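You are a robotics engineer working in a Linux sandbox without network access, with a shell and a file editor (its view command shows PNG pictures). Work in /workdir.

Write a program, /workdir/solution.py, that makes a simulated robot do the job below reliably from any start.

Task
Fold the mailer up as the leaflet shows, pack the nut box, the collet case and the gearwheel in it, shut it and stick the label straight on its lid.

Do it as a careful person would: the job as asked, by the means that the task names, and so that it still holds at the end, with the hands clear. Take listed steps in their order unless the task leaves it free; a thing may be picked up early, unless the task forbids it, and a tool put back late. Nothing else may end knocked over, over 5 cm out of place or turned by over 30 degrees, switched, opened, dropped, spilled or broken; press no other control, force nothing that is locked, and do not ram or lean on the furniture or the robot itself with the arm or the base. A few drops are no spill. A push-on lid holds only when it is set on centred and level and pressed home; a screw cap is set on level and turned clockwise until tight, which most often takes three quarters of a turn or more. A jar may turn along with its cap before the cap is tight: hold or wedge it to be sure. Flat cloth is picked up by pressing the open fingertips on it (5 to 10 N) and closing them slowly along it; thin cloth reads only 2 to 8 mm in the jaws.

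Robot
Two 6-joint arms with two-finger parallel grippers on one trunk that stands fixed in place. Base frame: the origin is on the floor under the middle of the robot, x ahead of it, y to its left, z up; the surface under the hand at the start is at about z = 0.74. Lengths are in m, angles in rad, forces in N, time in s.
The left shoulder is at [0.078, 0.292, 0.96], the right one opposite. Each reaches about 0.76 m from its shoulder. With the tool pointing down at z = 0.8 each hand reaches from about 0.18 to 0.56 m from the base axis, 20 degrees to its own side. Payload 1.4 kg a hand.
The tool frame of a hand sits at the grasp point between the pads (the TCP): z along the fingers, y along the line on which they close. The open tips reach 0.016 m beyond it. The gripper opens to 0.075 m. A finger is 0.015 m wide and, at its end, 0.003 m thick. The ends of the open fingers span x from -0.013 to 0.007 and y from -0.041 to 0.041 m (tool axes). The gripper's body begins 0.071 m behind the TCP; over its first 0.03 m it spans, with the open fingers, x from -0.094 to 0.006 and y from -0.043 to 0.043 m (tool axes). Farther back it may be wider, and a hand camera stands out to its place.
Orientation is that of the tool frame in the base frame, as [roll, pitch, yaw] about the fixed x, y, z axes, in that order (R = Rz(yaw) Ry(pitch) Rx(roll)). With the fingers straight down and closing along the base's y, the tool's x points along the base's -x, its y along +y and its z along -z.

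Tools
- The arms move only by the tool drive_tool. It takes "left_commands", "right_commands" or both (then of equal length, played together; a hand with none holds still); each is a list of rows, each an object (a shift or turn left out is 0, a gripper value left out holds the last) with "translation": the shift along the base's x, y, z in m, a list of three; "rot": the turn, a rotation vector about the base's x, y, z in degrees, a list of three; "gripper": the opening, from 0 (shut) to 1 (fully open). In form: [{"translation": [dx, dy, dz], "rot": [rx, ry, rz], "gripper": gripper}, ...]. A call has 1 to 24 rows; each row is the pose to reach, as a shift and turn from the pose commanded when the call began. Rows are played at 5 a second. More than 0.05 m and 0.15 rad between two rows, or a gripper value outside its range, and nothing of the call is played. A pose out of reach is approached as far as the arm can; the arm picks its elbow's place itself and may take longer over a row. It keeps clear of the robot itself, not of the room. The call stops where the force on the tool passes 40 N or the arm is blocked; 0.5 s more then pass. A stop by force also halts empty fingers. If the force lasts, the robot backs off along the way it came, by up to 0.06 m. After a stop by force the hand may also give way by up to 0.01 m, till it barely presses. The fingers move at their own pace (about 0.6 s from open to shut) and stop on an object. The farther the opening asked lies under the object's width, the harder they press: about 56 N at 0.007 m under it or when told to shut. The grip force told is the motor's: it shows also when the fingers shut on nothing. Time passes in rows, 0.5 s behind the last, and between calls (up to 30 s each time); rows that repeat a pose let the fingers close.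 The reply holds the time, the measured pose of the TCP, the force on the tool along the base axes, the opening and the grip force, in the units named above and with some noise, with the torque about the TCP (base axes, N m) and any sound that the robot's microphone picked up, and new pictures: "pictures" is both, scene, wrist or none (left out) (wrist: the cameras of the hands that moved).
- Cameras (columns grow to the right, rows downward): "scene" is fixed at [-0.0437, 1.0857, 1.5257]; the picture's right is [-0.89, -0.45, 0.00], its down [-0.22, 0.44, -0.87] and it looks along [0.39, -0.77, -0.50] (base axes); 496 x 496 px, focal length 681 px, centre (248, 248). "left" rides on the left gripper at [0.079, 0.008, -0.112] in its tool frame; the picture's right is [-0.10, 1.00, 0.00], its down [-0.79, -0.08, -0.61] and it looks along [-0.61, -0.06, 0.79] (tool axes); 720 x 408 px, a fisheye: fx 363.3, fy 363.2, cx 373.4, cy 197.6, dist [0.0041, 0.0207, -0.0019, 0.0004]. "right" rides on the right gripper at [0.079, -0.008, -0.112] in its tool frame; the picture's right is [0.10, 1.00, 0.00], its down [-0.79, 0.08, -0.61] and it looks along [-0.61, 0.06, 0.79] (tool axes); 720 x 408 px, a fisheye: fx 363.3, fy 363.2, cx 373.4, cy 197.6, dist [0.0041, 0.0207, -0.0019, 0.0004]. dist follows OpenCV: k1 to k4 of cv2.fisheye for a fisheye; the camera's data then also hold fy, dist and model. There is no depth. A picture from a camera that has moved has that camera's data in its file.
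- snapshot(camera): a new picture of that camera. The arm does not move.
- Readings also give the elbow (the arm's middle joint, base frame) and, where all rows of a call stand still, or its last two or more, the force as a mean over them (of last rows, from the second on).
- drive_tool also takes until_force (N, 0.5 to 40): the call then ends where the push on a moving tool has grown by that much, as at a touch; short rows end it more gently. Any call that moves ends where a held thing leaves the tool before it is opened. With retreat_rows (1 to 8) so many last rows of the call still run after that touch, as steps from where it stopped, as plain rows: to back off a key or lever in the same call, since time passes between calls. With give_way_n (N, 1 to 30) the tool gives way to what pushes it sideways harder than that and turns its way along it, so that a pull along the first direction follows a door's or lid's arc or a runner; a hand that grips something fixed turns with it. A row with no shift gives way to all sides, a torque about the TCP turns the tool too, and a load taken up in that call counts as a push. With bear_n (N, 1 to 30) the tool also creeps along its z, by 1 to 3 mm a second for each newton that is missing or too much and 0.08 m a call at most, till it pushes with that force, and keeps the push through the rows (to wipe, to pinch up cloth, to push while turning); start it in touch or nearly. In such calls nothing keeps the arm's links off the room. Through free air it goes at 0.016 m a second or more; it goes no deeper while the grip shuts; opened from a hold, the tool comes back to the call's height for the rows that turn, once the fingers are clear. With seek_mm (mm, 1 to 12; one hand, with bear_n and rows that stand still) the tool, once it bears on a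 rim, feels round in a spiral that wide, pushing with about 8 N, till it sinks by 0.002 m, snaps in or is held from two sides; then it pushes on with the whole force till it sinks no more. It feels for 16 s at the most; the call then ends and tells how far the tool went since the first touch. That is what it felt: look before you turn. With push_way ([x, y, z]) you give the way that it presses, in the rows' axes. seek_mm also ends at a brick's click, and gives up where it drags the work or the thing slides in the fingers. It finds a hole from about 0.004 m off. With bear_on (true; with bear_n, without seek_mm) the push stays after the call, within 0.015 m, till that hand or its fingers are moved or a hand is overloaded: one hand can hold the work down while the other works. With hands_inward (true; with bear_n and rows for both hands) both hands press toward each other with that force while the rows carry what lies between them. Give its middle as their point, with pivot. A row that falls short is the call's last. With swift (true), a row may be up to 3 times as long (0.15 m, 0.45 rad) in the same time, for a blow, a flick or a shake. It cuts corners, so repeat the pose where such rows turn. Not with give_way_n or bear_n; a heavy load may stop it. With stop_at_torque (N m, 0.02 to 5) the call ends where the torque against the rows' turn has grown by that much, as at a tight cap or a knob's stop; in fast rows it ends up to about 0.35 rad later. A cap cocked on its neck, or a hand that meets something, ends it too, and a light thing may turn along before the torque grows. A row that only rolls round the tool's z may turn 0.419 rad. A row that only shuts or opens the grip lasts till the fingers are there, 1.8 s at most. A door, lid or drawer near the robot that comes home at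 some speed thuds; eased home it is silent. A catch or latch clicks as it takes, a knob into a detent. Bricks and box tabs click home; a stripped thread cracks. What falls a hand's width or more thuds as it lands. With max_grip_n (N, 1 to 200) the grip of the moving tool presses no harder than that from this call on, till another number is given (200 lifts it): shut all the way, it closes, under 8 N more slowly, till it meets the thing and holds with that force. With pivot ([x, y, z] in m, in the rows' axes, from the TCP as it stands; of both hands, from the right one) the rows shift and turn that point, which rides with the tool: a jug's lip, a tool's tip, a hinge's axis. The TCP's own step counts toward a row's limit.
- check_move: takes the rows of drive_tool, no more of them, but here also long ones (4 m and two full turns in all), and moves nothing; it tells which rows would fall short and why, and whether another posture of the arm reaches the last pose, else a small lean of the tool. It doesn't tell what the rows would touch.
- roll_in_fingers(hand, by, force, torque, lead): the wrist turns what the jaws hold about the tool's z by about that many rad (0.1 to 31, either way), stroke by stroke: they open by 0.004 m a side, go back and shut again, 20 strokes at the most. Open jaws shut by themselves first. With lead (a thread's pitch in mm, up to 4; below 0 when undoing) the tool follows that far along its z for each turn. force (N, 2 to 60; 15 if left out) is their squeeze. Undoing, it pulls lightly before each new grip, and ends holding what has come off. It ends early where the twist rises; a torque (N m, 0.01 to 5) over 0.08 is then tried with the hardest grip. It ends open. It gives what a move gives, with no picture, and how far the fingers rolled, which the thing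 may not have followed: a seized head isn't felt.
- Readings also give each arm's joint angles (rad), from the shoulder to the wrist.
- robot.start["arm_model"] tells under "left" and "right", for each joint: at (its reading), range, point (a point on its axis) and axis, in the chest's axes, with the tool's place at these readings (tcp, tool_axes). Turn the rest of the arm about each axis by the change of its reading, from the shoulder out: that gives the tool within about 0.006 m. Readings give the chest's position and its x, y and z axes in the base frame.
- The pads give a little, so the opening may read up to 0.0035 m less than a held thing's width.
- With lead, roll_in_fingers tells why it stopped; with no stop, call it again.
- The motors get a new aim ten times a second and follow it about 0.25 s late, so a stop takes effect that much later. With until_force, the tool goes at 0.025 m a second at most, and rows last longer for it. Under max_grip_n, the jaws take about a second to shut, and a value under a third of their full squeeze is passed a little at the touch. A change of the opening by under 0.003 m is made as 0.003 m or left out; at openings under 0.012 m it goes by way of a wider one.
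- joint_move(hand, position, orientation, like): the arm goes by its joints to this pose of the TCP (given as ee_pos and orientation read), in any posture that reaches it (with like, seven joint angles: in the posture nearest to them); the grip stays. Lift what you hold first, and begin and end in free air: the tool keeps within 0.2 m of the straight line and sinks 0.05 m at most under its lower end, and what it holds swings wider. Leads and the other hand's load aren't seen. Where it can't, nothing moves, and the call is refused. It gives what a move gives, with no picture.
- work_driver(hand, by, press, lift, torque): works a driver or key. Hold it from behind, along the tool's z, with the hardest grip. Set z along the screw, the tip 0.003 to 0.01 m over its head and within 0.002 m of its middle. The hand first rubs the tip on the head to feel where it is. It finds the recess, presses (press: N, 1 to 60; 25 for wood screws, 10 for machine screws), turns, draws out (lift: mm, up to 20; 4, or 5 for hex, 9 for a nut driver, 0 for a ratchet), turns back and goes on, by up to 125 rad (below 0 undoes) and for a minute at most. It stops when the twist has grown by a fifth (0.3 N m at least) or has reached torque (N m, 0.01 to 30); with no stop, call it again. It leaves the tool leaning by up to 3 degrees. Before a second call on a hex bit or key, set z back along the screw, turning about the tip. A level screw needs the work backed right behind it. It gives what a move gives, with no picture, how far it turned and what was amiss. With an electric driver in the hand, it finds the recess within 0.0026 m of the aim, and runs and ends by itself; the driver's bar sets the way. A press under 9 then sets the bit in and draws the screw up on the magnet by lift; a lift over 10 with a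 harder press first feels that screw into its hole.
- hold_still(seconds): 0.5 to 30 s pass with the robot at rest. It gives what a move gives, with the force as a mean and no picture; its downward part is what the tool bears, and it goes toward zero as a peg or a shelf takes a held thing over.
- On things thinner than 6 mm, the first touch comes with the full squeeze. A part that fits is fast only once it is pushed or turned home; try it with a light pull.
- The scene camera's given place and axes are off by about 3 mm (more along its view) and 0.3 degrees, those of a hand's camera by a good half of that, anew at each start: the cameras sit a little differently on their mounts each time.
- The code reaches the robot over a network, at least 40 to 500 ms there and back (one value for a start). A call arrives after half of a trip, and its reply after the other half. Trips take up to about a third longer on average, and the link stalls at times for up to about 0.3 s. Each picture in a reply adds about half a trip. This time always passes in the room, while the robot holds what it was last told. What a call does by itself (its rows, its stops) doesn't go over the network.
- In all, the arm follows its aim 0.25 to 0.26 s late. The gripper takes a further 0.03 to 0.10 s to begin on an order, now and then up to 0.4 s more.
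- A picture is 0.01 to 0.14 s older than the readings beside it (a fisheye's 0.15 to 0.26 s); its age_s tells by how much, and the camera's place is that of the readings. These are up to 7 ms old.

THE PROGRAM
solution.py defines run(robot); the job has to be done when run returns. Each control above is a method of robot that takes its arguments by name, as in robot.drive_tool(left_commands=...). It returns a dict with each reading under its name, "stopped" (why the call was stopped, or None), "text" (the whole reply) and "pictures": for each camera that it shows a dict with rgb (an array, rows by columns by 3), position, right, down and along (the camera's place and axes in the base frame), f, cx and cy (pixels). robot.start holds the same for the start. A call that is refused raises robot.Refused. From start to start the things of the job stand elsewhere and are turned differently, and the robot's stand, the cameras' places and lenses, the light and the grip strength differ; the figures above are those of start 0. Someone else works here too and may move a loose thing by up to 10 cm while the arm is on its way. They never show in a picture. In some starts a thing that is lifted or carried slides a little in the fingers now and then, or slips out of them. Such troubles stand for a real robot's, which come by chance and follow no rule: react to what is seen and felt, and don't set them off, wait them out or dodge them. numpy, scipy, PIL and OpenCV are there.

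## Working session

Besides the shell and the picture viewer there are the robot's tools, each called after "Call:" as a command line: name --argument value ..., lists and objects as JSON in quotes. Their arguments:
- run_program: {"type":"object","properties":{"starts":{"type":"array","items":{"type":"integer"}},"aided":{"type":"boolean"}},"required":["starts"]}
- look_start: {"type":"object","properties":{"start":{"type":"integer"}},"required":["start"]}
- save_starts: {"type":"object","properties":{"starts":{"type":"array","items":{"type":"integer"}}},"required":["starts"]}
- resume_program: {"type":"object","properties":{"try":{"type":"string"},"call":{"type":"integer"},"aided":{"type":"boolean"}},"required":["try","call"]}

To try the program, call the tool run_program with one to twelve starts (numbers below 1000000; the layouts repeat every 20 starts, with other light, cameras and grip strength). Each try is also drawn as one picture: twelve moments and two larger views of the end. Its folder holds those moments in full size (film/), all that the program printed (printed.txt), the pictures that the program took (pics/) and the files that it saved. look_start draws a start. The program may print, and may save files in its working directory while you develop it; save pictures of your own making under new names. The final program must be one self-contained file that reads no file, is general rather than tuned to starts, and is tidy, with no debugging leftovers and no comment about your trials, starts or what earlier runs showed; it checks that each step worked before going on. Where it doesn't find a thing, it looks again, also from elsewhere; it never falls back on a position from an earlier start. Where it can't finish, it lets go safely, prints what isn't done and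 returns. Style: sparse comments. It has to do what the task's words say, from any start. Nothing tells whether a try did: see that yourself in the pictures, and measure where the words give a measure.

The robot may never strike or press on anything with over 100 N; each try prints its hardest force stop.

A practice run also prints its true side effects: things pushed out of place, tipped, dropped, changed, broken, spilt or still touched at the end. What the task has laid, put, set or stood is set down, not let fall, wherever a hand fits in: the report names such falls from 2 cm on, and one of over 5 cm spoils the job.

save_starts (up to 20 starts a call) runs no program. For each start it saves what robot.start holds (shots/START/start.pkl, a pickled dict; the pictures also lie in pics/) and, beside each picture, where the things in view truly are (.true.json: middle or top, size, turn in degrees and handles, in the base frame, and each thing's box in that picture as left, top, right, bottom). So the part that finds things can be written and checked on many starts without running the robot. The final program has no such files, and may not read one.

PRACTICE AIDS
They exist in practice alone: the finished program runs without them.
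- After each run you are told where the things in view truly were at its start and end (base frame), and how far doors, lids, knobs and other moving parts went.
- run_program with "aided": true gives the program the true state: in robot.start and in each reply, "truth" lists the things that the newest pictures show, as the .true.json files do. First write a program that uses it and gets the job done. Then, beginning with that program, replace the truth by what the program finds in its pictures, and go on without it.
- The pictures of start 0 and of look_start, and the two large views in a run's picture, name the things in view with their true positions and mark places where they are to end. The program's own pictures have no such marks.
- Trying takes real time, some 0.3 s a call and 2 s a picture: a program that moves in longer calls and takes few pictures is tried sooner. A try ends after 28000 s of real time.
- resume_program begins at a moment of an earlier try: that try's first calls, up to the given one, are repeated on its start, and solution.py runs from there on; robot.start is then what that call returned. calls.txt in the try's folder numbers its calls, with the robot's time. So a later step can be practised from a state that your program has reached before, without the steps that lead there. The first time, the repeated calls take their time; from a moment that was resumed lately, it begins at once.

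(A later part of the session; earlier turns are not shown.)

```bash
cd /workdir/sol; cat p3.py
```

```text
# ---------------------------------------------------------------- hands at the bench

ZERO = np.zeros(3)
RAIL = np.array([4, 0, -65.0])
CAMERA = np.array([79, 0, -112.0])
SHUT_FINGERS = np.array([(x, y, z) for z in range(16, -45, -2)
                         for x in np.linspace(np.interp(z, [-44, -20, 0, 16], [-75, -42, -22, -9]), 4, 7)
                         for y in np.interp(z, [-44, -20, 0, 16], [17, 10, 6, 3]) * np.array([1, -1])])
LABEL_HEIGHT = 66
# The bench as it lies round the dispenser: front edge, foot of the leaflet, and the blocks to keep clear of.
BENCH_EDGE, LEAFLET = -320, np.array([-25, 365, 0])
FIXTURES = [(pose(), (-43, -30, 60), (45, 30, 68)), (pose(), (-12, -40, 0), (60, 40, 66)),
            (pose(), (60, -42, 0), (148, 42, 82)), (pose(), (180, -900, 0), (400, 900, 900)),
            (pose(), (-400, -900, 0), (180, -270, 110)), (pose(LEAFLET, ry(27)), (0, 0, 0), (150, 420, 298))]
# Where the fingertips stand for a look at the mailer: x, y, z, inward yaw and pitch.
STANDS = [(-50, 130, 170, 0, 10), (-20, 170, 170, 65, 20), (-30, 60, 250, 0, 0), (-90, 150, 130, 35, 15)]


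class Edge:
    """Poses that put a finger on the free edge of a panel, which leaves its hinge toward an azimuth."""

    def __init__(self, hands, arm, hinge, azimuth, length, pitch):
        self.hands, self.arm, self.hinge, self.axes = hands, arm, np.r_[hinge, 0], rz(azimuth)
        self.length, self.turn = length, pitched(90 if azimuth < 0 else -90, pitch)
        self.offset = np.zeros(3)

    def way(self, angle):
        return self.axes @ [cos(angle), 0, sin(angle)]

    def at(self, angle, lean, opening, depth=0, out=0, up=0, inset=0):
        """Open jaws touch with the pad of the outer finger, shut ones with their back."""
        R = self.axes @ ry(lean) @ self.turn
        y = np.sign(self.way(0) @ R[:, 1]) * (opening / 2 if opening else -3 - 0.19 * depth)
        point = self.hinge + (self.length - inset) * self.way(angle) + out * self.way(0) + up * UP + self.offset
        return self.hands.place(self.arm, point, R, [4 - depth / 3, y, 16 - depth])

    def settle(self, way):
        """Take the place where the finger has come to rest as the true one along this way."""
        self.offset -= way * np.clip(way @ self.hands.lag(self.arm), -7, 7)

    def force(self, angle, push, lift=0):
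        """A push toward the hinge, aimed at the holding hand so that the blank does not turn."""
        force = lift * self.way(angle + 90) - push * self.way(angle)
        ahead, aside, _ = (self.hands.held - self.hinge - self.length * self.way(angle)) @ self.axes
        return force + self.axes[:, 1] * 0.45 * (self.way(0) @ force) * aside / ahead


class Hands:
    """Looking, moving and the basic handling of card. Points and forces are in the mailer's frame."""

    def __init__(self, robot):
        self.body = Body(robot)
        self.left, self.right = self.arms = self.body.arms
        self.eye = Tracker(self.arms)
        self.frame, self.folds = on_table(400, 0), self.eye.folds
        self.bench, self.loose, self.latched = None, {}, []
        self.holder = self.held = self.hold_pose = None

    def place(self, arm, point, R, contact=TIP):
        arm.contact = np.array(contact, float)
        return self.frame @ pose(point - R @ arm.contact, R)

    def tip_at(self, arm, x, y, z, yaw, pitch, roll=0):
        """The lowest corner of the fingertips is at height z."""
        R = pitched(yaw, pitch, roll)
        return self.place(arm, [x, y, z + 9 * abs(R[2, 0]) + 2 * abs(R[2, 1])], R)

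    def shifted(self, T, *shift):
        return pose(self.frame[:3, :3] @ shift) @ T

    def lag(self, arm):
        return arm.lag() @ self.frame[:3, :3]

    def plan(self, arm, path=None, force=None, opening=None):
        path = [arm.goal] if path is None else path if isinstance(path, list) else [path]
        return path, force if force is None else np.array(force, float) @ self.frame[:3, :3].T, opening

    def go(self, arm, path=None, force=None, opening=None, **options):
        self.body.move({arm: self.plan(arm, path, force, opening)}, **options)

    def blocks(self, margin=15, without=()):
        found = [block(pose(), (-200, -470, 0), (TRUNK[0], 470, TRUNK[1]), margin / 2)]
        found += [block(pose(arm.points[0] * [1, 1, 0]), (-60, -60, 0), (60, 60, 1020), margin) for arm in self.arms]
        if 'table' not in without:
            found.append(block(pose(), (0, -900, 0), (1000, 900, TABLE), margin + 5))
        if self.bench is not None:
            found += [block(self.bench @ T, low, high, margin + 5) for T, low, high in FIXTURES]
        found += [block(T, SHAPES[name].min(0) * [1, 1, 0], SHAPES[name].max(0) * [1, 1, 0] + 17 * UP, margin)
                  for name, T in self.loose.items() if name not in without]
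        if 'mailer' not in without:
            found += [block(T, [*PANELS[name][3].min(0), 0], [*PANELS[name][3].max(0), CARD], margin)
                      for name, T in unfold(self.frame, self.folds).items()]
        return found

    def tightness(self, arm, poses, opening, blocks):
        """Positive where the arm lacks reach or room at one of these poses."""
        Q, miss = map(np.array, zip(*map(arm.posture, poses)))
        return max(self.body.intrusion(arm, Q, opening, blocks).max(), 3 * miss.max() - 3)

    def first_free(self, arm, poses, opening, blocks):
        return next((G for G in poses if self.tightness(arm, [G], opening, blocks) <= 0), None)

    def travel(self, arm, G, opening=0, hold=1, **options):
        """Go through free air; with no opening given, the grip stays."""
        self.body.get_in_step(arm)
        path, excess = self.body.route(arm, G, max(opening or 0, arm.opening), self.blocks())
        if excess > 16:
            raise Trouble(f'the {arm.name} hand has no free way')
        self.go(arm, path, [ZERO], opening, hold=hold, **options)

    def stand_by(self, arm):
        spots = (pose([x, self.frame[1, 3] + arm.side * y, 990], pitched(-arm.side * 15, 0))
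                 for y in (270, 220, 330, 170) for x in (300, 260, 340))
        G = self.first_free(arm, spots, 0, self.blocks(25))
        if G is not None and gap(G, arm.goal)[0] > 30:
            self.travel(arm, G, hold=0)

    def snap(self, arm):
        return View(arm, self.body.call('snapshot', camera=arm.name)['pictures'][arm.name])

    def see(self, view, flat=False):
        """Take in one picture of the mailer."""
        before = [arm.pose() for arm in self.arms]
        for hinge in self.latched:
            self.eye.expect(hinge, 90, 0.7)
        seen = self.eye.observe_flat(view) if flat else self.eye.observe([view])
        for arm, T in zip(self.arms, before):
            arm.goal = arm.pose() @ inv(T) @ arm.goal
        self.frame, self.folds = self.eye.frame, self.eye.folds
        return seen

    def expect(self, **folds):
        """Each hinge is given its likely angle after the next action, and the doubt about that."""
        for name, (angle, doubt) in folds.items():
            self.eye.expect(name.replace('_', ' '), angle, doubt)

    def look(self, arm, *hinges, first=0):
        """Look at the mailer, and again from elsewhere while it or one of these hinges stays in doubt."""
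        self.eye.unsettle(*((2, 1, 1.5) if self.holder else (5, 2.5, 1.5)))
        self.folds, seen = self.eye.folds, False
        for x, y, z, yaw, pitch in [STANDS[first]] + STANDS[:first] + STANDS[first + 1:]:
            tries = (self.tip_at(arm, x + dx, arm.side * y, z + dz, -arm.side * yaw, pitch)
                     for dx, dz in ((0, 0), (-30, 20), (30, 20), (0, 50)))
            G = self.first_free(arm, tries, 0, self.blocks())
            if G is None:
                continue
            self.travel(arm, G, hold=2)
            seen |= self.see(self.snap(arm))
            if seen and all(self.eye.doubt_of(hinge) < 3.5 for hinge in hinges):
                return
        if not seen:
            raise Trouble('the mailer cannot be made out')

    def look_at(self, arm, point, distance, nth=0):
        """A picture with this point of the room well clear of the fingers, or None if no pose allows it."""
        offset = CAMERA + distance * np.array([-sin(19), 0, cos(19)])
        turns = [(0, 5), (45, 5), (0, 25), (90, 5), (0, -12), (45, 25), (45, -12), (-35, 10), (0, 40)]
        G = self.first_free(arm, (pose(point - R @ offset, R) for R in (pitched(-arm.side * yaw, pitch)
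                                  for yaw, pitch in turns[nth:] + turns[:nth])), 0, self.blocks())
        if G is not None:
            self.travel(arm, G, hold=2)
            return self.snap(arm)

    def take_hold(self, arm, point):
        self.holder, self.held, self.hold_pose = arm, np.r_[point, 0], arm.goal

    def holds_at(self, arm, G):
        return self.holder is arm and gap(self.hold_pose, G)[0] < 9

    def release(self):
        arm, self.holder = self.holder, None
        if arm:
            arm.torque = ZERO
            self.go(arm, force=ZERO, hold=2)
            if arm.opening > 1.2:
                self.go(arm, opening=32, hold=3)
            self.go(arm, back(arm.goal, 45, 35))

    def back_off(self):
        """Let go of whatever is held and draw both hands into free air."""
        self.holder = None
        for arm in self.arms:
            arm.torque = ZERO
            for way in ((45, 30), (0, 60), (30, 0), (0, 40)):
                if self.body.intrusion(arm, arm.ik(arm.goal, arm.q)[0], arm.opening, self.blocks(10))[0] <= 0:
                    break
                try:
                    self.go(arm, None, [ZERO], arm.opening + 14 if arm.opening > 1.2 else None, hold=3)
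                    self.go(arm, back(arm.goal, *way), step=12)
                except Trouble:
                    continue

    def press(self, arm, x, y, yaw, pitch, force=22, roll=0):
        """Hold the mailer down with the shut fingertips."""
        G = lambda z: self.tip_at(arm, x, y, z, yaw, pitch, roll)
        if self.holds_at(arm, G(3)):
            return
        self.release()
        self.travel(arm, back(G(32), 20), hold=0, max_grip_n=30)
        self.go(arm, G(10), hold=1)
        lever = np.abs(arm.jacobian(arm.q)[1][2, 3:]).max()
        self.go(arm, G(3), -4 * UP, step=1.5)
        self.go(arm, G(3), -min(force, 4000 / lever) * UP, hold=5)
        self.take_hold(arm, (x, y))

    def pinch(self, arm, force):
        self.go(arm, opening=0, hold=5, max_grip_n=force)
        if arm.opening < 1.2:
            raise Trouble(f'the {arm.name} hand has missed the card')

    def touch(self, arm, panel, x, y, R, folds, gap=0):
        """The shut fingers against a panel's outer face with their tip over (x, y); also the way they push."""
        T = unfold(pose(), {**self.folds, **folds})[panel]
        tip = apply(T, [x, y, 0])
        P = apply(inv(T), tip + (SHUT_FINGERS - TIP) @ R.T)
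        cell = np.clip(P[:, :2] + 300.5, 0, 599).astype(int)
        deepest = P[PANEL_MAP[cell[:, 0], cell[:, 1]] == list(PANELS).index(panel), 2].max()
        return self.place(arm, tip - T[:3, 2] * (deepest + gap), R), T[:3, 2]

    def follow(self, arm, path, angles, push, most, extra=lambda a: 0, size=3, gain=0.15, within=6, tries=3):
        """Push along an arc, a piece at a time and harder where the hand trails. path gives pose and direction."""
        for i in range(0, len(angles), size):
            piece = angles[i:i + size]
            for _ in range(tries):
                poses, ways = zip(*map(path, piece))
                self.go(arm, list(poses), [push * way + extra(a) for a, way in zip(piece, ways)], hold=1)
                lag, piece = self.lag(arm) @ ways[-1], piece[-1:]
                push = np.clip(push + gain * max(lag, -8), 0.5, most)
                if lag < within:
                    break
            if lag > 25:
                raise Trouble('a panel does not give way')

    def overfold(self, arm, path, angles):
        """Bend a wall far enough for its crease to stay."""
        self.follow(arm, path, angles, 4, 12, size=len(angles), gain=0.7, within=1, tries=5)
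        self.body.wait(8)

    def pry(self, arm, hinge, azimuth, length, top, push):
        """Lift a flat panel a little, by the friction of one pad on its edge."""
        edge, down = Edge(self, arm, hinge, azimuth, length, 1), -4 * UP
        G = lambda angle, out=0, up=0: edge.at(angle, 10, 36, 0, out, up)
        self.travel(arm, G(0, 9, 35), 36, hold=0, max_grip_n=40)
        self.go(arm, G(0, 6, 6), hold=1)
        self.go(arm, G(0, 6), down, hold=1, step=1)
        edge.settle(UP)
        for out, force in ((2, edge.force(0, 6) + 0.8 * down), (0, edge.force(0, push) + 0.6 * down)):
            self.go(arm, G(0, out), force, hold=4)
            edge.settle(edge.way(0))
        angles = [0, 1, 3, 6, *range(10, top + 1, 5)]
        self.go(arm, [G(a) for a in angles], [edge.force(a, push * (1 - a / 200), 1 + a / 35) for a in angles], hold=1)
        self.body.wait(2)
        self.go(arm, G(top), ZERO, hold=1)
        self.go(arm, [G(top * (1 - k / 8), 2 + 3 * k) for k in range(5)] + [G(top / 2, 20, 35)])

    def swing(self, arm, hinge, length, start, top, lean, push, deep, seconds):
        """Take a side panel by its free edge with the shut fingers and push it round."""
        edge, flat = Edge(self, arm, hinge, arm.side * 90, length, 21), start < 6
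        depth = min(length * sin(start) + 1.5, deep)
        down, out, inward = -3 * UP * (depth < deep), 5 if flat else 10, 5 if flat else 3.5

        def G(angle, out=0, up=0):
            over = angle > 103 - lean(angle)
            return edge.at(angle, lean(angle), 0, 0 if over else depth, out, up, depth if over else 0)

        self.travel(arm, G(start, out + 6, 35), hold=0, max_grip_n=20)
        self.go(arm, G(start, out, 5), hold=1)
        if depth < deep:
            self.go(arm, G(start, out), down, hold=1, step=1)
            edge.settle(UP)
        self.go(arm, [G(start, out - 1), G(start, 2)], edge.force(0, inward) + 0.6 * down, hold=2, step=1.5)
        if flat:
            edge.settle(edge.way(0))
        angles = [start, start + 2, start + 5, *np.arange(start + 10, top - 2, 5), top]
        self.follow(arm, lambda a: (G(a), edge.way(a + 90)), angles, push, 7, size=4,
                    extra=lambda a: edge.force(a, np.interp(a, [min(start, 44), 45, 65], [inward, 2, 0])))
        self.body.wait(seconds)
        rest = 0.62 * top - 14
        self.go(arm, [G(a) for a in np.linspace(top, rest, 6)] + [G(rest, 10, 3), G(rest, 20, 50)], [ZERO])

    def fold_in(self, arm, path, start, top, push, most, come, leave):
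        """Push a flap of the lid round by its face, far enough to stay at a right angle."""
        G = path(start, 13)[0]
        self.travel(arm, self.shifted(G, *come), hold=0, max_grip_n=20)
        self.go(arm, G, hold=1)
        self.follow(arm, path, [start, *np.arange(start + 5, top - 5, 10), top], push, most)
        self.body.wait(5)
        self.go(arm, [path(a)[0] for a in (150, 130, 110, 95, 80)] + [path(75, 8)[0]], [ZERO], step=20)
        self.go(arm, self.shifted(arm.goal, *leave))
```

```bash
cd /workdir/sol; sed -n 1,380p p4.py
```

```text
# ---------------------------------------------------------------- the job

SIZES = {'gearwheel': (39, 39), 'nut box': (56, 36), 'collet case': (60, 38)}
BERTHS = {'gearwheel': 0, 'collet case': -44, 'nut box': 44}
LID_TOP = 68
SLIDE_POINTS = [(x, 128, 0) for x in (-85, -68, 68, 85)] + [(x, 218, 0) for x in (-30, 30)]


def room_map():
    """Distance from the flat blank and from the patches where the left hand comes down beside it."""
    taken = PANEL_MAP >= 0
    taken[300 - 50:300 + 5, 300:300 + 245] = taken[300 - 105:300 + 105, 300:300 + 150] = True
    return cv2.distanceTransform(np.uint8(~taken), cv2.DIST_L2, 5)


ROOM = room_map()


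def jaws(name, yaw):
    """The width of an item between the fingers, and the opening with which they come down."""
    width = SIZES[name][yaw % 180 == 0]
    return width, min(width + 24, 75)


def side_folds(name, outer, rolled):
    """A side's three hinges when its outer wall is raised and the inner one is rolled over by these angles."""
    top = np.interp(rolled, [0, 50, 120, 150, 180], [0, 4, 25, 50, 90])
    return {name + ' outer': outer, name + ' top': top, name + ' inner': rolled - top}


class Job(Hands):
    def __init__(self, robot):
        super().__init__(robot)
        self.start, self.packed, self.label = robot.start, [], 'on the dispenser'
        self.width = 0

    def steps(self):
        """Each step as (what it is, test that it is done, action, most actions)."""
        at_least = lambda hinge, angle: lambda: self.folds[hinge] >= angle
        yield 'finding the things', self.knows_bench, self.survey, 3
        yield 'clearing the bench for the blank', lambda: not self.in_the_way(), self.clear_bench, 7
        yield 'raising the front wall', at_least('front', 70), self.raise_front, 7
        yield 'raising the back wall', at_least('back', 70), self.raise_back, 8
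        for arm in (self.right, self.left):
            for wall in ('back', 'front'):
                ear = f'{arm.name} {wall} ear'
                yield f'folding the {ear} in', at_least(ear, 68), partial(self.fold_ear, arm, wall), 4
            yield (f'folding the {arm.name} side', lambda: arm.name + ' outer' in self.latched,
                   partial(self.fold_side, arm), 14)
        for name in BERTHS:
            yield f'packing the {name}', lambda: name in self.packed, partial(self.pack, name), 6
        yield 'folding the flap', at_least('flap', 72), self.fold_flap, 4
        for arm in self.arms:
            yield f'folding the {arm.name} wing', at_least(arm.name + ' wing', 80), partial(self.fold_wing, arm), 4
        yield 'shutting the lid', at_least('lid', 85), self.shut_lid, 4
        yield 'sticking the label on', lambda: self.label == 'on the lid', self.stick_label, 4

    def achieve(self, done, action, most):
        for _ in range(most):
            if done():
                return True
            try:
                action()
            except Trouble:
                self.start_afresh()
        return done()

    def start_afresh(self):
        self.back_off()
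        self.eye.unsettle(10, 5, 4)
        for arm in (self.right, self.left):
            try:
                self.stand_by(arm.other)
                if self.knows_bench():
                    self.look(arm, first=1)
            except Trouble:
                self.back_off()

    # Finding things and making room

    def knows_bench(self):
        return self.bench is not None and len(self.loose) + len(self.packed) == len(ITEMS)

    def note_things(self, view):
        for name in ITEMS:
            found = None if name in self.packed else find_thing(view, name, TABLE, partial(self.may_lie, name))
            if found is not None:
                self.loose[name] = found
        if view.arm is self.right:
            found = find_thing(view, 'label', TABLE + LABEL_HEIGHT, lambda p: -400 < p[1] - self.frame[1, 3] < -80)
            if found is not None:
                self.bench = on_table(*found[:2, 3])

    def may_lie(self, name, point):
        """On the bench; the pale collets in their case are not the gearwheel."""
        case = self.loose.get('collet case') if name == 'gearwheel' else None
        return (150 < point[0] < 640 and -100 < point[1] - self.frame[1, 3] < 750
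                and (case is None or math.dist(case[:2, 3], point[:2]) > 30))

    def survey(self):
        """Find the blank, the items and the label, and learn from the pictures how the arms truly stand."""
        for arm in (self.right, self.left):
            view = self.snap(arm)
            if arm.opening > 70:
                self.eye.check_mount(view)
            if self.see(view, flat=True):
                self.note_things(view)
        for arm in (self.right, self.left):
            self.stand_by(arm.other)
            for x, y, z, yaw, pitch in ((-60, 150, 220, -10, 10), (-30, 120, 150, 70, 15), (-70, 40, 110, 20, 15)):
                centre = np.clip(self.frame[:2, 3], (340, -200), (440, 100))
                G = pose([*centre + (x, arm.side * y), TABLE + z], pitched(-arm.side * yaw, pitch))
                if self.tightness(arm, [G], 0, self.blocks()) <= 0:
                    self.travel(arm, G, hold=2)
                    view = self.snap(arm)
                    if self.see(view, flat=True):
                        self.note_things(view)
        self.stand_by(self.left)
        for y in (-200, -320, -100):
            if self.bench is None:
                self.travel(self.right, pose([320, self.frame[1, 3] + y, 1000], pitched(0, 25)), hold=2)
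                self.note_things(self.snap(self.right))
        self.stand_by(self.right)
        for name in ITEMS:
            if name not in self.loose:
                self.find_item(name)

    def find_item(self, name):
        """Look where it was last seen, then all over the left half of the bench."""
        last = self.loose.pop(name, None)
        spots = [] if last is None else [(last[:3, 3], 220)]
        spots += [([x, self.frame[1, 3] + y, TABLE], 330) for x in (300, 420) for y in (280, 460, 130)]
        for point, distance in spots:
            view = self.look_at(self.left, point, distance)
            if view is not None:
                self.note_things(view)
            if name in self.loose:
                return self.loose[name]
        raise Trouble(f'the {name} is not to be seen')

    def spot(self, stage):
        """Where the mailer has to stand, between the robot's body, the wall, the dispenser and the leaflet."""
        x, y = self.bench[:2, 3]
        ahead, aside = {'front': ((346, 370, 388, 438), (222, 222, 222, 222)),
                        'back': ((304, 304, 315, 360), (227, 227, 235, 235)),
                        'right': ((358, 372, 380, 380), (305, 265, 245, 235)),
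                        'left': ((356, 370, 375, 380), (112, 150, 215, 235)),
                        'lid': ((376, 383, 383, 383), (165, 210, 220, 235))}[stage]
        depths = 460, 510, 560, 610
        return on_table(np.interp(x, depths, ahead), y + np.interp(x, depths, aside))

    def room_for(self, name, T):
        """How far an item at this pose stays from everywhere the blank is going to be."""
        stops = [self.frame] + [self.spot(stage) for stage in ('front', 'back', 'right', 'left')]
        frames = [between(a, b, u) for a, b in zip(stops, stops[1:]) for u in np.linspace(0, 1, 6)]
        P = np.vstack([apply(inv(frame) @ T, SHAPES[name]) for frame in frames])
        return ROOM[tuple(np.clip(P[:, :2] + 300, 0, 599).astype(int).T)].min()

    def in_the_way(self):
        return sorted((name for name, T in self.loose.items() if self.room_for(name, T) < 12),
                      key=lambda name: -self.loose[name][1, 3])

    def clear_bench(self):
        name = self.in_the_way()[0]
        self.stand_by(self.right)
        self.find_item(name)
        self.park(name)

    def grasp_pose(self, T, yaw, pitch):
        R = pitched(heading(T) + yaw, pitch)
        return pose(T[:3, 3] + (3 + 9 * sin(abs(pitch))) * UP - R @ TIP, R)

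    def can_grasp(self, name, T, yaw, pitch):
        G = self.grasp_pose(T, yaw, pitch)
        return self.tightness(self.left, [G, back(G, 0, 45)], jaws(name, yaw)[1], self.blocks(6, ('table', name))) <= 0

    def grasps(self, name, T, pitches, yaws=(0, 180)):
        """The turns and pitches with which the left hand can take an item at this pose."""
        yaws = sorted(range(0, 360, 20) if name == 'gearwheel' else yaws, key=lambda a: -cos(heading(T) + a + 55))
        return ((yaw, pitch) for pitch in pitches for yaw in yaws if self.can_grasp(name, T, yaw, pitch))

    def pick(self, name, yaw, pitch):
        arm, T = self.left, self.loose[name]
        self.travel(arm, back(self.grasp_pose(T, yaw, pitch), 0, 45), jaws(name, yaw)[1], hold=2, max_grip_n=20)
        again = find_thing(self.snap(arm), name, TABLE, partial(self.may_lie, name))
        if again is None:
            raise Trouble(f'the {name} is no longer there')
        again = min(again, again @ pose(ZERO, rz(180)), key=lambda found: gap(found, T)[1])
        if max(gap(again, T)) > 15:
            raise Trouble(f'the {name} has been moved')
        G = self.grasp_pose(again, yaw, pitch)
        self.go(arm, [back(G, 0, 25), G], hold=2, step=8)
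        self.go(arm, opening=0, hold=6)
        self.width = jaws(name, yaw)[0]
        self.check_grip(name)
        self.go(arm, back(G, 0, 35), step=12)
        self.check_grip(name)

    def check_grip(self, name):
        if not (14 if name == 'gearwheel' else self.width - 7) < self.left.opening < self.width + 4:
            raise Trouble(f'the {name} is not in the fingers')

    def park(self, name):
        """Put an item on the nearest free spot, turned so that it can be packed from there."""
        arm, T = self.left, self.loose[name]
        x, y = self.bench[:2, 3]
        spots = [on_table(a, b, turn) for a in np.arange(max(x + BENCH_EDGE + 50, 250), x - 75, 25)
                 for b in np.arange(y + 440, y + 730, 20) for turn in (-70, -40)]
        others = [other[:3, 3] for key, other in self.loose.items() if key != name]
        spots = [S for S in spots if cdist([S[:3, 3]], others or [ZERO]).min() > 75
                 and (self.latched or self.room_for(name, S) > 25)]
        spots.sort(key=lambda S: gap(S, T)[0])
        pitches = 15, 0, 30, -15
        yaw, pitch = next(chain(self.grasps(name, T, pitches), self.grasps(name, T, pitches, (90, 270)), [(None, 0)]))
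        turn = 0 if yaw is None or name == 'gearwheel' else yaw % 180
        target = next((S for S in spots if self.can_grasp(name, S, 0, 35) and self.can_grasp(name, S, turn, pitch)), None)
        if target is None or yaw is None:
            raise Trouble(f'there is no room to move the {name}')
        self.pick(name, yaw, pitch)
        G = self.grasp_pose(target, turn, pitch)
        del self.loose[name]
        try:
            self.travel(arm, back(G, 0, 35), None, step=20)
            self.check_grip(name)
            self.go(arm, G, hold=2, step=8)
            self.go(arm, opening=arm.opening + 16, hold=3)
            self.go(arm, back(G, 0, 50))
        finally:
            self.loose[name] = on_table(*apply(arm.pose(), TIP)[:2], heading(target))
        self.find_item(name)

    # Moving the mailer

    def bring_to(self, stage):
        spot = self.spot(stage)
        low, high = ((-4, -45, -12), (60, 45, 12)) if stage == 'front' else ((-8, -12, -5), (8, 12, 5))
        for slack in (1.3, 1, 1, 1.3, 2):
            off = inv(spot) @ self.frame
            off = np.array([off[0, 3], off[1, 3], heading(off)]) / slack
            if (low < off).all() and (off < high).all():
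                return
            self.release()
            if self.folds['front'] < 55:
                arm = self.slide(spot @ pose([6, 0, 0]))
            else:
                arm = self.left if self.folds['right inner'] > 15 and not self.latched else self.right
                self.stand_by(arm.other)
                self.hold_front(arm, spot)
                self.release()
            self.look(arm)
        raise Trouble('the mailer cannot be brought to its place')

    def slide(self, spot):
        """Take the flat blank lightly between the fingertips of both hands and slide it."""
        def G(arm, frame, point, out=0, up=0):
            pitch = np.interp(apply(frame, point)[0], [280, 520], [0, 26])
            edge = Edge(self, arm, (point[0], 0), arm.side * 90, abs(point[1]), pitch)
            return frame @ inv(self.frame) @ edge.at(0, 10, 56, 0, out, up + level[arm])

        def both(stations, squeeze, down, **options):
            line = stations[-1][0][:3, :3] @ (points[self.right] - points[self.left])
            self.body.move({arm: ([G(arm, frame, points[arm], *rest) for frame, *rest in stations],
                                  arm.side * squeeze * line / np.linalg.norm(line) - down * UP, None)
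                            for arm in self.arms}, **options)

        for arm in self.arms:
            self.stand_by(arm)
        blocks, here, choices, level = self.blocks(8, ('table', 'mailer')), self.frame, [], dict.fromkeys(self.arms, 0)
        for share in (1, 0.7, 0.4):
            end = between(here, spot, share)
            rated = [[(max(self.tightness(arm, [G(arm, frame, point, 8) for frame in (here, end)], 56, blocks),
                           self.bench[0, 3] + BENCH_EDGE + 20 - apply(here, point)[0]), point)
                      for point in np.array(SLIDE_POINTS) * [1, arm.side, 1]] for arm in self.arms]
            choices += [(max(a, b, 0) + abs(p[0] - q[0]) / 30 + (p[1] - q[1]) / 100 - 10 * share, end, p, q)
                        for a, p in rated[0] for b, q in rated[1] if abs(p[0] - q[0]) < 0.35 * (p[1] - q[1])]
        _, spot, *points = min(choices, key=lambda choice: choice[0])
        points = dict(zip(self.arms, points))
        for arm in self.arms:
            self.travel(arm, G(arm, here, points[arm], 9, 35), 56, hold=0, max_grip_n=40)
        both([(here, 8, 6)], 0, 0, hold=1)
        both([(here, 8)], 0, 4, hold=1, step=1)
        level = {arm: -np.clip(arm.lag()[2], -7, 7) for arm in self.arms}
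        both([(here, 4), (here, 0)], 4.5, 3, hold=2, step=2)
        self.eye.expect_at(spot, 15, 6)
        both([(spot, 0)], 4.5, 2.5, hold=3, step=5, turn=1.5)
        both([(spot, 0)], 0, 0, hold=2)
        both([(spot, 8, 4), (spot, 12, 40)], 0, 0, step=10)
        self.frame = spot
        self.stand_by(self.left)
        return self.right

    def hold_front(self, arm, spot):
        """Pinch the front wall from the side, carry the mailer to this spot and hold it down there."""
        def G(z):
            wall = pose([-51.5, 0, 0], ry(min(self.folds['front'], 90) - 90))
            return self.frame @ wall @ inv(self.frame) @ self.tip_at(arm, 0, arm.side * 45, z, -arm.side * 90, 48)

        if self.holds_at(arm, G(50)):
            return
        self.release()
        self.travel(arm, back(G(85), 20), 40, hold=0, max_grip_n=22)
        self.go(arm, [back(G(70), 10), G(50)], hold=2, step=15)
        self.pinch(arm, 22)
        self.frame = spot
        self.eye.expect_at(spot, 8, 4)
        self.go(arm, G(52), hold=3, step=10, turn=3)
        self.go(arm, G(50), -(8 if len(self.latched) == 6 else 1) * UP, hold=3)
        self.take_hold(arm, (-51.5, arm.side * 45))

    # Front and back wall

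    def raise_front(self):
        self.bring_to('front')
        arm, start = self.right, self.folds['front']
        if start < 8:
            self.press(self.left, 20, 24, -82, 42, roll=-16)
            self.expect(front=(16, 10))
            self.pry(arm, (-51.5, -34), 180, 65, 48, 10)
        else:
            self.press(self.left, 20, 68, -86, 40, roll=-8)
            self.expect(front=(78, 28), left_front_ear=(-8, 8), right_front_ear=(-8, 8))
            edge, depth = Edge(self, arm, (-51.5, -48), 180, 65, 26), np.clip(65 * sin(start) - 3, 2, 22)
            G = lambda angle, out=0, up=1: edge.at(angle, 8, 60, depth, out, up)
            self.travel(arm, G(start, 14, depth + 20), 60, hold=0, max_grip_n=40)
            self.go(arm, G(start, 14), hold=1, step=8)
            self.go(arm, G(start), edge.force(0, 3 + 2 * cos(start)), hold=2)
            angles = np.linspace(start, 78, int((78 - start) / 5) + 2)[1:]
            self.go(arm, [G(a) for a in angles], [edge.force(a / 2, 3 * cos(a) + 2.5, 1) for a in angles], hold=1)
            face = lambda angle, up=0: edge.at(angle, 8, 60, up=up, inset=15)
            self.overfold(arm, lambda a: (face(a), edge.way(a + 90)), [90, 110, 120, 132, 140, 147])
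            self.go(arm, [face(a) for a in (110, 85, 68)], [ZERO], hold=2)
            self.go(arm, face(68, 70))
        self.look(arm, 'front', first=1)

    def raise_back(self):
        self.bring_to('back')
        if self.folds['back'] >= 28:
            self.push_back()
        elif self.folds['right wing'] >= 7:
            self.lift_back()
        else:
            self.stand_by(self.right)
            self.press(self.left, 150, 18, -70, 32)
            self.expect(right_wing=(14, 10))
            self.pry(self.right, (178, -72.5), -90, 55.5, 42, 8)
        self.look(self.right, 'back', 'lid', 'right wing')

    def lift_back(self):
        """Use the right wing as a handle to lift the lid and the back wall."""
        arm, start = self.right, min(self.folds['right wing'], 45)
        self.press(self.left, 150, 18, -70, 32)
        self.expect(right_wing=(10, 18))
        edge, depth = Edge(self, arm, (178, -72.5), -90, 55.5, 14), min(55.5 * sin(start) + 1.5, 25)
        self.travel(arm, edge.at(start, 12, 54, depth, 12, 35), 54, hold=0, max_grip_n=7)
        self.go(arm, edge.at(start, 12, 54, depth, 10, 5), hold=1)
        self.go(arm, edge.at(start, 12, 54, depth, 10), -3 * UP, hold=1, step=1.5)
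        self.go(arm, edge.at(start, 12, 54, depth), edge.force(0, 5) - 2 * UP, hold=2)
        angles = np.linspace(start, 55, 9)[1:]
        self.go(arm, [edge.at(a, np.interp(a, [20, 55], [12, 35]), 54, np.interp(a, [30, 55], [depth, 20])) for a in angles],
                [edge.force(a / 2, np.interp(a, [10, 40], [5, 2]), 0.7) for a in angles], hold=1)
        openings = [54, 41, 28, 17, 6]
        self.go(arm, [edge.at(55, 35, opening, 20, up=1) for opening in openings], [ZERO], openings)
        self.pinch(arm, 7)
        self.press(self.left, -3, 45, -90, 35, 18)
        self.expect(back=(38, 16), lid=(0, 4), right_back_ear=(0, 4), left_back_ear=(0, 4))

        def G(wall, wing, skew):
            along = np.array([-sin(skew), cos(skew), 0])
            T = unfold(pose(), {'back': wall, 'right wing': wing})['right wing']
            return self.place(arm, apply(T, [177, -116, 1.5]), T[:3, :3] @ np.c_[np.cross(UP, along), UP, along], [-3, 0, 8])

        angles = [2, 5, 8, 12, 16, 20, *range(25, 66, 5), *range(68, 89, 4)]
        self.go(arm, [G(a, np.interp(a, [0, 55, 88], [55, 42, 8]), np.interp(a, [0, 88], [-14, 44])) for a in angles],
                [(1 + a / 100) * np.array([-sin(a), 0, cos(a)]) for a in angles], hold=1)
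        self.go(arm, G(88, -3, 44), hold=2, max_grip_n=20)
        self.body.wait(5)
        self.go(arm, [G(80, -3, 44), G(72, 0, 44), G(66, 3, 42)], [ZERO], hold=1)
        self.go(arm, opening=60, hold=2)
```

```bash
cd /workdir/sol; sed -n 381,720p p4.py
```

```text
        self.go(arm, back(arm.goal, 50))

    def push_back(self):
        """Hook the flap's edge, draw the lid over and stroke down it to the back wall."""
        arm = self.right
        self.press(self.left, 0, 188, -90, 38, 20)
        x, _, z = apply(unfold(pose(), self.folds)['flap'], [273.5, 0, 1.5]) - [51.5, 0, 1.5]
        start, reach = math.degrees(math.atan2(z, x)), math.hypot(x, z)
        self.expect(back=(80, 16), lid=(4, 6), flap=(2, 5), right_back_ear=(0, 5), left_back_ear=(0, 5))
        way = lambda a: np.array([cos(a), 0, sin(a)])

        def G(radius, angle, yaw=0, pitch=0, depth=0):
            return self.place(arm, [51.5, 5, 1.5] + radius * way(angle), pitched(yaw, pitch), [4, 0, 16 - depth])

        self.travel(arm, G(reach + 23, start + 5, 20, 30), hold=0, max_grip_n=20)
        self.go(arm, G(reach + 18, start, 20, np.interp(start, [40, 75], [34, 22]), 28), hold=1)
        angles = np.linspace(start, 100, 9)
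        self.go(arm, [G(reach - (a - start) / 20, a, 20 - (a - start) / 4, np.interp(a, [40, 75, 100], [32, 20, 4]), 28)
                      for a in angles], [0.9 * way(a + 90) - np.interp(a, [50, 80], [1, 0]) * way(a) for a in angles], hold=1)
        stroke = (192, 110), (150, 108), (105, 112), (97, 125), (75, 122), (57, 120)
        self.go(arm, [G(*station) for station in stroke], [1.8 * way(210)], step=12, hold=1)
        self.overfold(arm, lambda a: (G(55, a), way(a + 90)), [125, 130, 136, 142])
        self.go(arm, [G(58, 115), G(65, 95), G(90, 80), G(130, 70, 0, 5), G(190, 66, 0, 15), G(250, 68, 10, 25)],
                [ZERO], step=20)

    # Ears and sides

    def hold_for(self, arm):
        """The other hand holds the mailer down while this one works on its side."""
        self.bring_to(arm.name)
        if arm is self.right:
            return self.press(self.left, -8, 55, -90, 38, 20)
        G = lambda z: self.place(self.right, [-24, -80, z], pitched(0, 41), RAIL)
        if not self.holds_at(self.right, G(68)):
            self.release()
            self.travel(self.right, back(G(110), 40), 30, hold=0, max_grip_n=22)
            self.go(self.right, [G(100), G(74)], hold=1, step=15)
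            self.go(self.right, G(69), -4 * UP, step=1)
            self.pinch(self.right, 22)
            self.right.torque = self.frame[:3, :3] @ [-700, 0, 0]
            self.go(self.right, G(68), (2, 0, -20), hold=5)
            self.take_hold(self.right, (-10, -80))

    def fold_ear(self, arm, wall):
        self.hold_for(arm)
        ear, end = f'{arm.name} {wall} ear', 1 if wall == 'back' else -1
        start, standing = self.folds[ear], self.folds[wall]
        self.eye.expect(ear, 80, 28)
        self.eye.expect(wall, max(standing, 80), 6)

        def path(angle, gap=0):
            if wall == 'front':
                R = leaning(arm.side, np.interp(angle, [0, 60], [115, 92]), 87, 45)
            else:
                R = leaning(arm.side, *(np.interp(angle, [-8, 20, 50, 90, 120, 143], values) for values in (
                    [45, 28, 2, -35, -42, -60], [90, 80, 70, 55, 56, 50], [38, 50, 52, 52, 53, 48])))
            x = 51.5 + np.interp(angle, [45, 130], [13, 21 + 4 * end])
            folds = {ear: angle, wall: np.interp(angle, [0, 35], [standing, 90])}
            return self.touch(arm, ear, end * x, arm.side * 119, R, folds, gap)

        G = path(start, 10)[0]
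        self.travel(arm, back(G, 40, 15), hold=0, max_grip_n=20)
        self.go(arm, G, hold=1, step=15)
        angles = [start] + [a for a in (10, 20, 30, 45, 60, 75, 90, 105, 120, 130, 143) if a > start + 3]
        self.go(arm, [path(a)[0] for a in angles], [path(a)[1] * (0.7 + a / 150) for a in angles], step=8, hold=1)
        self.body.wait(7)
        self.go(arm, [path(a)[0] for a in (120, 100, 80, 68)] + [path(64, 4)[0]], [ZERO], step=20)
        self.go(arm, back(arm.goal, 50, 30))
        self.look(arm, ear, wall)

    def stand_wall(self, arm, wall):
        """Nudge a wall upright; the friction in its crease keeps it there."""
        end, start = 1 if wall == 'back' else -1, self.folds[wall]
        R = leaning(arm.side, 5, 90, 30) if wall == 'back' else leaning(arm.side, 100, 87, 40)
        spot = (arm.name + ' wing', 148, arm.side * 88) if wall == 'back' else (wall, -83.5, arm.side * 70)
        G = lambda angle, gap=0: self.touch(arm, *spot, R, {wall: angle}, gap)[0]
        beside = self.shifted(G(start, 12), 0, arm.side * 50, 10)
        self.travel(arm, beside, hold=0)
        self.go(arm, G(start, 12), hold=1)
        self.go(arm, [G(start), G(94)], (-1.5 * end, 0, 0), hold=3, step=6)
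        self.go(arm, [G(start, 12), beside], [ZERO])
        self.eye.expect(wall, 84, 4)

    def fold_side(self, arm):
        """One action toward a latched side: crease the inner wall, then the outer one, then roll it over."""
        self.hold_for(arm)
        name, s = arm.name, arm.side
        outer, inner = self.folds[name + ' outer'], self.folds[name + ' inner'] + self.folds[name + ' top']
        if inner < 8:
            self.eye.expect(name + ' inner', 20, 12)
            self.pry(arm, (-33, s * 153.5), s * 90, 64.6, 50, 8)
        elif inner < 70 and outer < 8:
            self.eye.expect(name + ' inner', 88, 28)
            self.eye.expect(name + ' top', 5, 2)
            self.swing(arm, (-25, s * 155.1), 63, inner + 1, 170, lambda a: np.interp(a, [90, 150], [25, 10]), 1.2, 18, 6)
        elif outer < 8:
            self.eye.expect(name + ' outer', 20, 12)
            self.swing(arm, (-28, s * 83.2), 72.5, 1, 52, lambda a: 18, 2.5, 22, 2)
        elif outer < 36:
            self.eye.expect(name + ' outer', 50, 14)
            self.swing(arm, (-28, s * 83.2), 72.5, outer + 1, 92, lambda a: 25, 2.5, 24, 6)
        else:
            for wall in ('back', 'front'):
                if self.folds[wall] < 83:
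                    self.stand_wall(arm, wall)
            self.eye.expect(name + ' outer', 55, 14)
            self.eye.expect(name + ' inner', 92, 10)
            self.eye.expect(name + ' top', 15, 12)
            self.roll_over(arm, outer, inner)
            self.latch(arm)
        self.look(arm, name + ' outer', name + ' inner')

    def roll_over(self, arm, outer, rolled):
        """Straddle the side with the open fingers, stand it up and roll the inner wall down."""
        name, s = arm.name, arm.side

        def station(outer, rolled, roll=None, opening=None):
            T = unfold(pose(), side_folds(name, outer, rolled))
            inside, outside = apply(T[name + ' inner'], [8, s * 197, 0]), apply(T[name + ' outer'], [8, s * 131, 0])
            _, y, z = inside - [*outside[:2], min(outside[2], inside[2])]
            roll, opening = roll or math.degrees(math.atan2(z, abs(y))), opening or math.hypot(y, z)
            return self.place(arm, inside + 3 * abs(cos(outer + rolled)) * UP, rx(-s * roll) @ pitched(0, 33),
                              [-3, -s * opening / 2, 16]), opening

        G = station(outer, rolled, 37, 72)[0]
        self.travel(arm, back(G, 45, 20), 72, hold=0, max_grip_n=20)
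        self.go(arm, back(G, 12), hold=1)
        for stations, force in (([(outer, rolled, 37, 72), (outer + 5, rolled + 2)], (0, 0, -0.5)),
                                ([(70, rolled), (90, rolled)], (0, -s * 1.2, -0.5)),
                                ([(90, 130)], (0, -s * 0.7, -1)), ([(90, 150)], (0, 0, -0.5))):
            poses, openings = zip(*(station(*values) for values in stations))
            self.go(arm, [arm.goal, *poses], force, [arm.opening, *openings], hold=2, step=5, turn=5)
        if np.linalg.norm(self.lag(arm)) > 16:
            raise Trouble('the inner wall does not go down')

    def latch(self, arm):
        """Press the ridge with the gripper's rail and squeeze the wall till its tab clicks home."""
        s, clicks = arm.side, self.body.clicks
        G = lambda z, y=82: self.place(arm, [-24, s * y, z], pitched(0, 41), RAIL)
        self.go(arm, self.place(arm, [4, s * 76, 40], pitched(0, 38), [4, 0, 16]), ZERO, 30, hold=1, max_grip_n=4)
        self.go(arm, G(79, 80), hold=1, step=6)
        self.go(arm, opening=21, hold=3)
        self.go(arm, G(71), -4 * UP, step=1, hold=1)
        self.go(arm, G(70), (3, 0, -18), hold=4)
        self.go(arm, opening=10, hold=6)
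        for force in (27, 30, 32, 34, 34):
            for action in (lambda: self.go(arm, G(70), (force / 5, 0, -force), hold=4), lambda: self.body.wait(2),
                           lambda: self.go(arm, opening=20, hold=4), lambda: self.body.wait(2),
                           lambda: self.go(arm, opening=10, hold=6)):
                if self.body.clicks == clicks:
                    action()
        if self.body.clicks > clicks:
            self.latched += [f'{arm.name} {part}' for part in ('outer', 'top', 'inner')]
            for hinge in ('front', 'back', arm.name + ' front ear', arm.name + ' back ear'):
                self.eye.expect(hinge, 89, 1.5)
        self.go(arm, G(76), ZERO, hold=3)
        self.go(arm, opening=30, hold=3)
        self.go(arm, [G(100), back(G(110), 40)])

    # Packing, shutting and labelling

    def pack(self, name):
        arm, y = self.left, BERTHS[name]
        self.release()
        self.bring_to('lid')
        self.stand_by(self.right)
        grasp = next(self.grasps(name, self.find_item(name), [35]), None)
        if grasp is None:
            return self.park(name)
        self.pick(name, *grasp)
        G = lambda x, z: self.tip_at(arm, x, y, z, 0, 35, 12 * np.sign(y))
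        self.travel(arm, self.tip_at(arm, -25, 150, 125, 0, 35), None, hold=0, step=25)
        self.go(arm, [G(-20, 110), G(-10, 85)], step=25)
        self.check_grip(name)
        self.go(arm, [G(-1, 60), G(-1, 12)], hold=2, step=12)
        self.check_grip(name)
        if np.linalg.norm(self.lag(arm)) > 14:
            raise Trouble(f'the {name} does not go down')
        self.go(arm, opening=arm.opening + 9, hold=3)
        self.packed.append(name)
        del self.loose[name]
        self.go(arm, [G(-1, 60), G(-10, 85), G(-20, 110)], step=25)
        self.look(arm)

    def fold_flap(self):
        self.bring_to('lid')
        arm, wing = self.right, self.tip_at(self.left, 50, 98, 122, -90, 50)
        if not self.holds_at(self.left, wing):
            self.release()
            self.travel(self.left, back(wing, 60), 50, hold=0, max_grip_n=22)
            self.go(self.left, wing, hold=2, step=15)
            self.pinch(self.left, 22)
            self.go(self.left, wing, -5 * UP, hold=3)
            self.take_hold(self.left, (50, 98))

        def path(angle, gap=0):
            yaw = np.interp(angle, [0, 90], [5, 25])
            R = leaning(arm.side, yaw, yaw, np.interp(angle, [0, 60, 110, 150], [30, 26, 36, 52]))
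            return self.touch(arm, 'flap', np.interp(angle, [0, 40, 90], [251.5, 257.5, 261.5]), 0, R,
                              {'flap': angle, 'lid': 1}, gap)

        start = self.folds['flap']
        self.expect(flap=(85, 28), lid=(2, 5), left_wing=(0, 5))
        self.fold_in(arm, path, start, 155, 1.8, 5, (0, 0, 40), (-80, -30, 0))
        self.release()
        self.look(arm, 'flap', 'lid', first=1)

    def fold_wing(self, arm):
        wing, s = arm.name + ' wing', arm.side
        self.release()
        self.stand_by(arm)
        self.hold_front(arm.other, self.spot('lid'))
        self.look(arm, 'lid', wing)

        def path(angle, gap=0):
            toward = np.interp(angle, [0, 60, 100, 145], [88, 82, 65, 45])
            R = leaning(s, toward - np.interp(angle, [0, 80], [30, 75]), toward, np.interp(angle, [0, 70, 130], [48, 60, 66]))
            folds = {wing: angle, 'lid': np.interp(angle, [0, 20, 90, 130], [self.folds['lid'], 4, 3, -2])}
            return self.touch(arm, wing, np.interp(angle, [0, 60], [158.5, 147.5]), s * 109.5, R, folds, gap)

        start = self.folds[wing]
        self.eye.expect(wing, 92, 30)
        self.expect(lid=(1, 4))
        self.fold_in(arm, path, start, 166, 2.2, 6, (0, s * 60, 30), (-30, s * 60, 30))
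        self.look(arm, wing)

    def shut_lid(self):
        """One hand draws the lid down by its ridge while the other guides the flap behind the front wall."""
        self.release()
        self.bring_to('lid')
        arm, guide = self.left, self.right
        self.stand_by(guide)
        start, flap = self.folds['lid'], self.folds['flap']

        def ridge(lid, up=0):
            yaw = np.interp(lid, [10, 40], [35, 56])
            point = apply(unfold(pose(), {'back': 89, 'lid': lid})['lid'], [217, 18, 0]) + up * UP
            return self.place(arm, point, leaning(1, yaw, yaw, np.interp(lid, [0, 30, 50, 70], [66, 64, 62, 60])), [4, 0, -6])

        def nose(lid, angle, gap=0):
            R = leaning(-1, 62, 62, np.interp(lid + angle, [125, 165], [54, 60]))
            return self.touch(guide, 'flap', np.interp(lid, [50, 64], [261.5, 249.5]), -24, R, {'lid': lid, 'flap': angle}, gap)

        self.expect(lid=(80, 25), flap=(92, 6))
        self.travel(arm, ridge(start, 35), hold=0, max_grip_n=20)
        self.go(arm, ridge(start, 15), hold=1)
        angles = [start] + [a for a in (3, 6, 10, 15, 20, 25, 30, 35, 40, 46) if a > start]
        self.go(arm, [ridge(a) for a in angles], [(3.1 - a / 55) * np.array([-sin(18), 0, -cos(18)]) for a in angles],
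                step=4, hold=1)
        self.folds['lid'] = 46
        G = nose(46, flap, 10)[0]
        self.travel(guide, self.shifted(G, -30, -50, 20), hold=0, max_grip_n=20)
        self.go(guide, G, hold=1)
        stations = (46, flap), (46, 100), (46, 110), (46, 118), (50, 117), (54, 115), (58, 113), (62, 112), (66, 111)
        poses, ways = zip(*(nose(*station) for station in stations))
        self.body.move({arm: self.plan(arm, [ridge(lid) for lid, _ in stations], [(-1, 0, -1.8)]),
                        guide: self.plan(guide, list(poses), 1.3 * np.array(ways))}, step=3, hold=1)
        self.go(guide, self.shifted(guide.goal, -40, -50, 20), [ZERO])
        self.go(arm, [ridge(72), ridge(78)], -2.5 * UP, step=4, hold=1)
        self.go(arm, ridge(78, 15), [ZERO], hold=1)
        self.go(arm, self.tip_at(arm, -35, 0, 110, -28, 30))
        self.press_lid(arm, -35, 0, 10, 4, -28)
        self.look(guide, 'lid', first=1)

    def press_lid(self, arm, x, y, force, seconds, yaw, stay=False):
        G = lambda z: self.tip_at(arm, x, y, LID_TOP + z, yaw, 30)
        self.go(arm, G(28))
        self.go(arm, G(0), -3 * UP, step=3, hold=1)
        if self.lag(arm)[2] < -9:
            raise Trouble('the lid does not go down')
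        self.go(arm, G(0), -force * UP, hold=3)
        self.body.wait(seconds)
        if not stay:
            self.go(arm, G(35), [ZERO])

    def find_label(self, arm, point, height):
        """The label's pose near this point, with its length pointing away from the robot."""
        for nth in range(3):
            view = self.look_at(arm, [*point[:2], height], 230, nth)
            found = view and find_thing(view, 'label', height, lambda p: math.dist(p[:2], point[:2]) < 120)
            if found is not None:
                return pose(found[:3, 3], rz((heading(found) + 90) % 180 - 90))
        return None

    def stick_label(self):
        self.release()
        arm, helper = self.right, self.left
        self.stand_by(helper)
        label = self.find_label(arm, self.bench[:3, 3], TABLE + LABEL_HEIGHT)
        if label is None:
            raise Trouble('the label is not to be seen')
        R = rz(65) @ ry(-72) @ rz(-90) @ DOWN
        grip = pose([-29, -19, 0] - R @ TIP, R)
        arm.contact = TIP
        self.travel(arm, back(label @ grip, 45), 30, max_grip_n=20)
        self.go(arm, label @ grip, hold=2, step=10)
        self.go(arm, opening=0, hold=5)
        self.go(arm, [label @ pose(shift) @ grip for shift in ((-5, 0, 12), (-12, 0, 30), (-50, 0, 50))], step=4)
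        self.label = 'in the hand'
        self.look(helper, 'lid', first=1)
        R = rz(62) @ ry(-74) @ rz(-90) @ DOWN
        G = lambda z, x=0, y=0: self.place(arm, [x - 29, y - 19, LID_TOP + z], R)
        self.travel(arm, G(70, 20, -60), None, hold=0, step=20)
        self.go(arm, G(55, 4, 2), hold=2, step=20)
        self.snap(helper)
        self.go(arm, [G(35, 4, 2), G(20, 1.3, 0.7), G(8), G(4)], hold=1, step=3)
        self.snap(helper)
        self.travel(helper, self.tip_at(helper, 25, 10, LID_TOP + 45, -60, 30), hold=0)
        self.press_lid(helper, 25, 10, 7, 0.5, -60)
        self.press_lid(helper, -5, 12, 7, 0.5, -60, stay=True)
        self.go(arm, opening=12, hold=3)
        self.go(arm, [G(10), G(10, -5, -40)], step=2)
        self.go(arm, G(60, -10, -80))
        self.go(helper, back(helper.goal, 0, 35), [ZERO])
        self.stand_by(arm)
        for x, y in ((-32, -20), (-34, 14), (0, -15), (30, -18)):
            self.press_lid(helper, x, y, 7, 0.5, -45)
        self.look(helper, 'lid')
        label = self.find_label(helper, self.frame[:3, 3], TABLE + LID_TOP)
        if label is not None:
            self.label = 'on the lid'

    def finish(self):
        self.back_off()
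        for arm in self.arms:
            self.stand_by(arm)


def run(robot):
    job = Job(robot)
    try:
        for what, done, action, most in job.steps():
            if not job.achieve(done, action, most):
                print(f'Not done: {what}, and all that follows.')
                break
        else:
            print('The mailer is folded, packed, shut and labelled.')
        job.finish()
    except Trouble as trouble:
        print('Stopped:', trouble)
```

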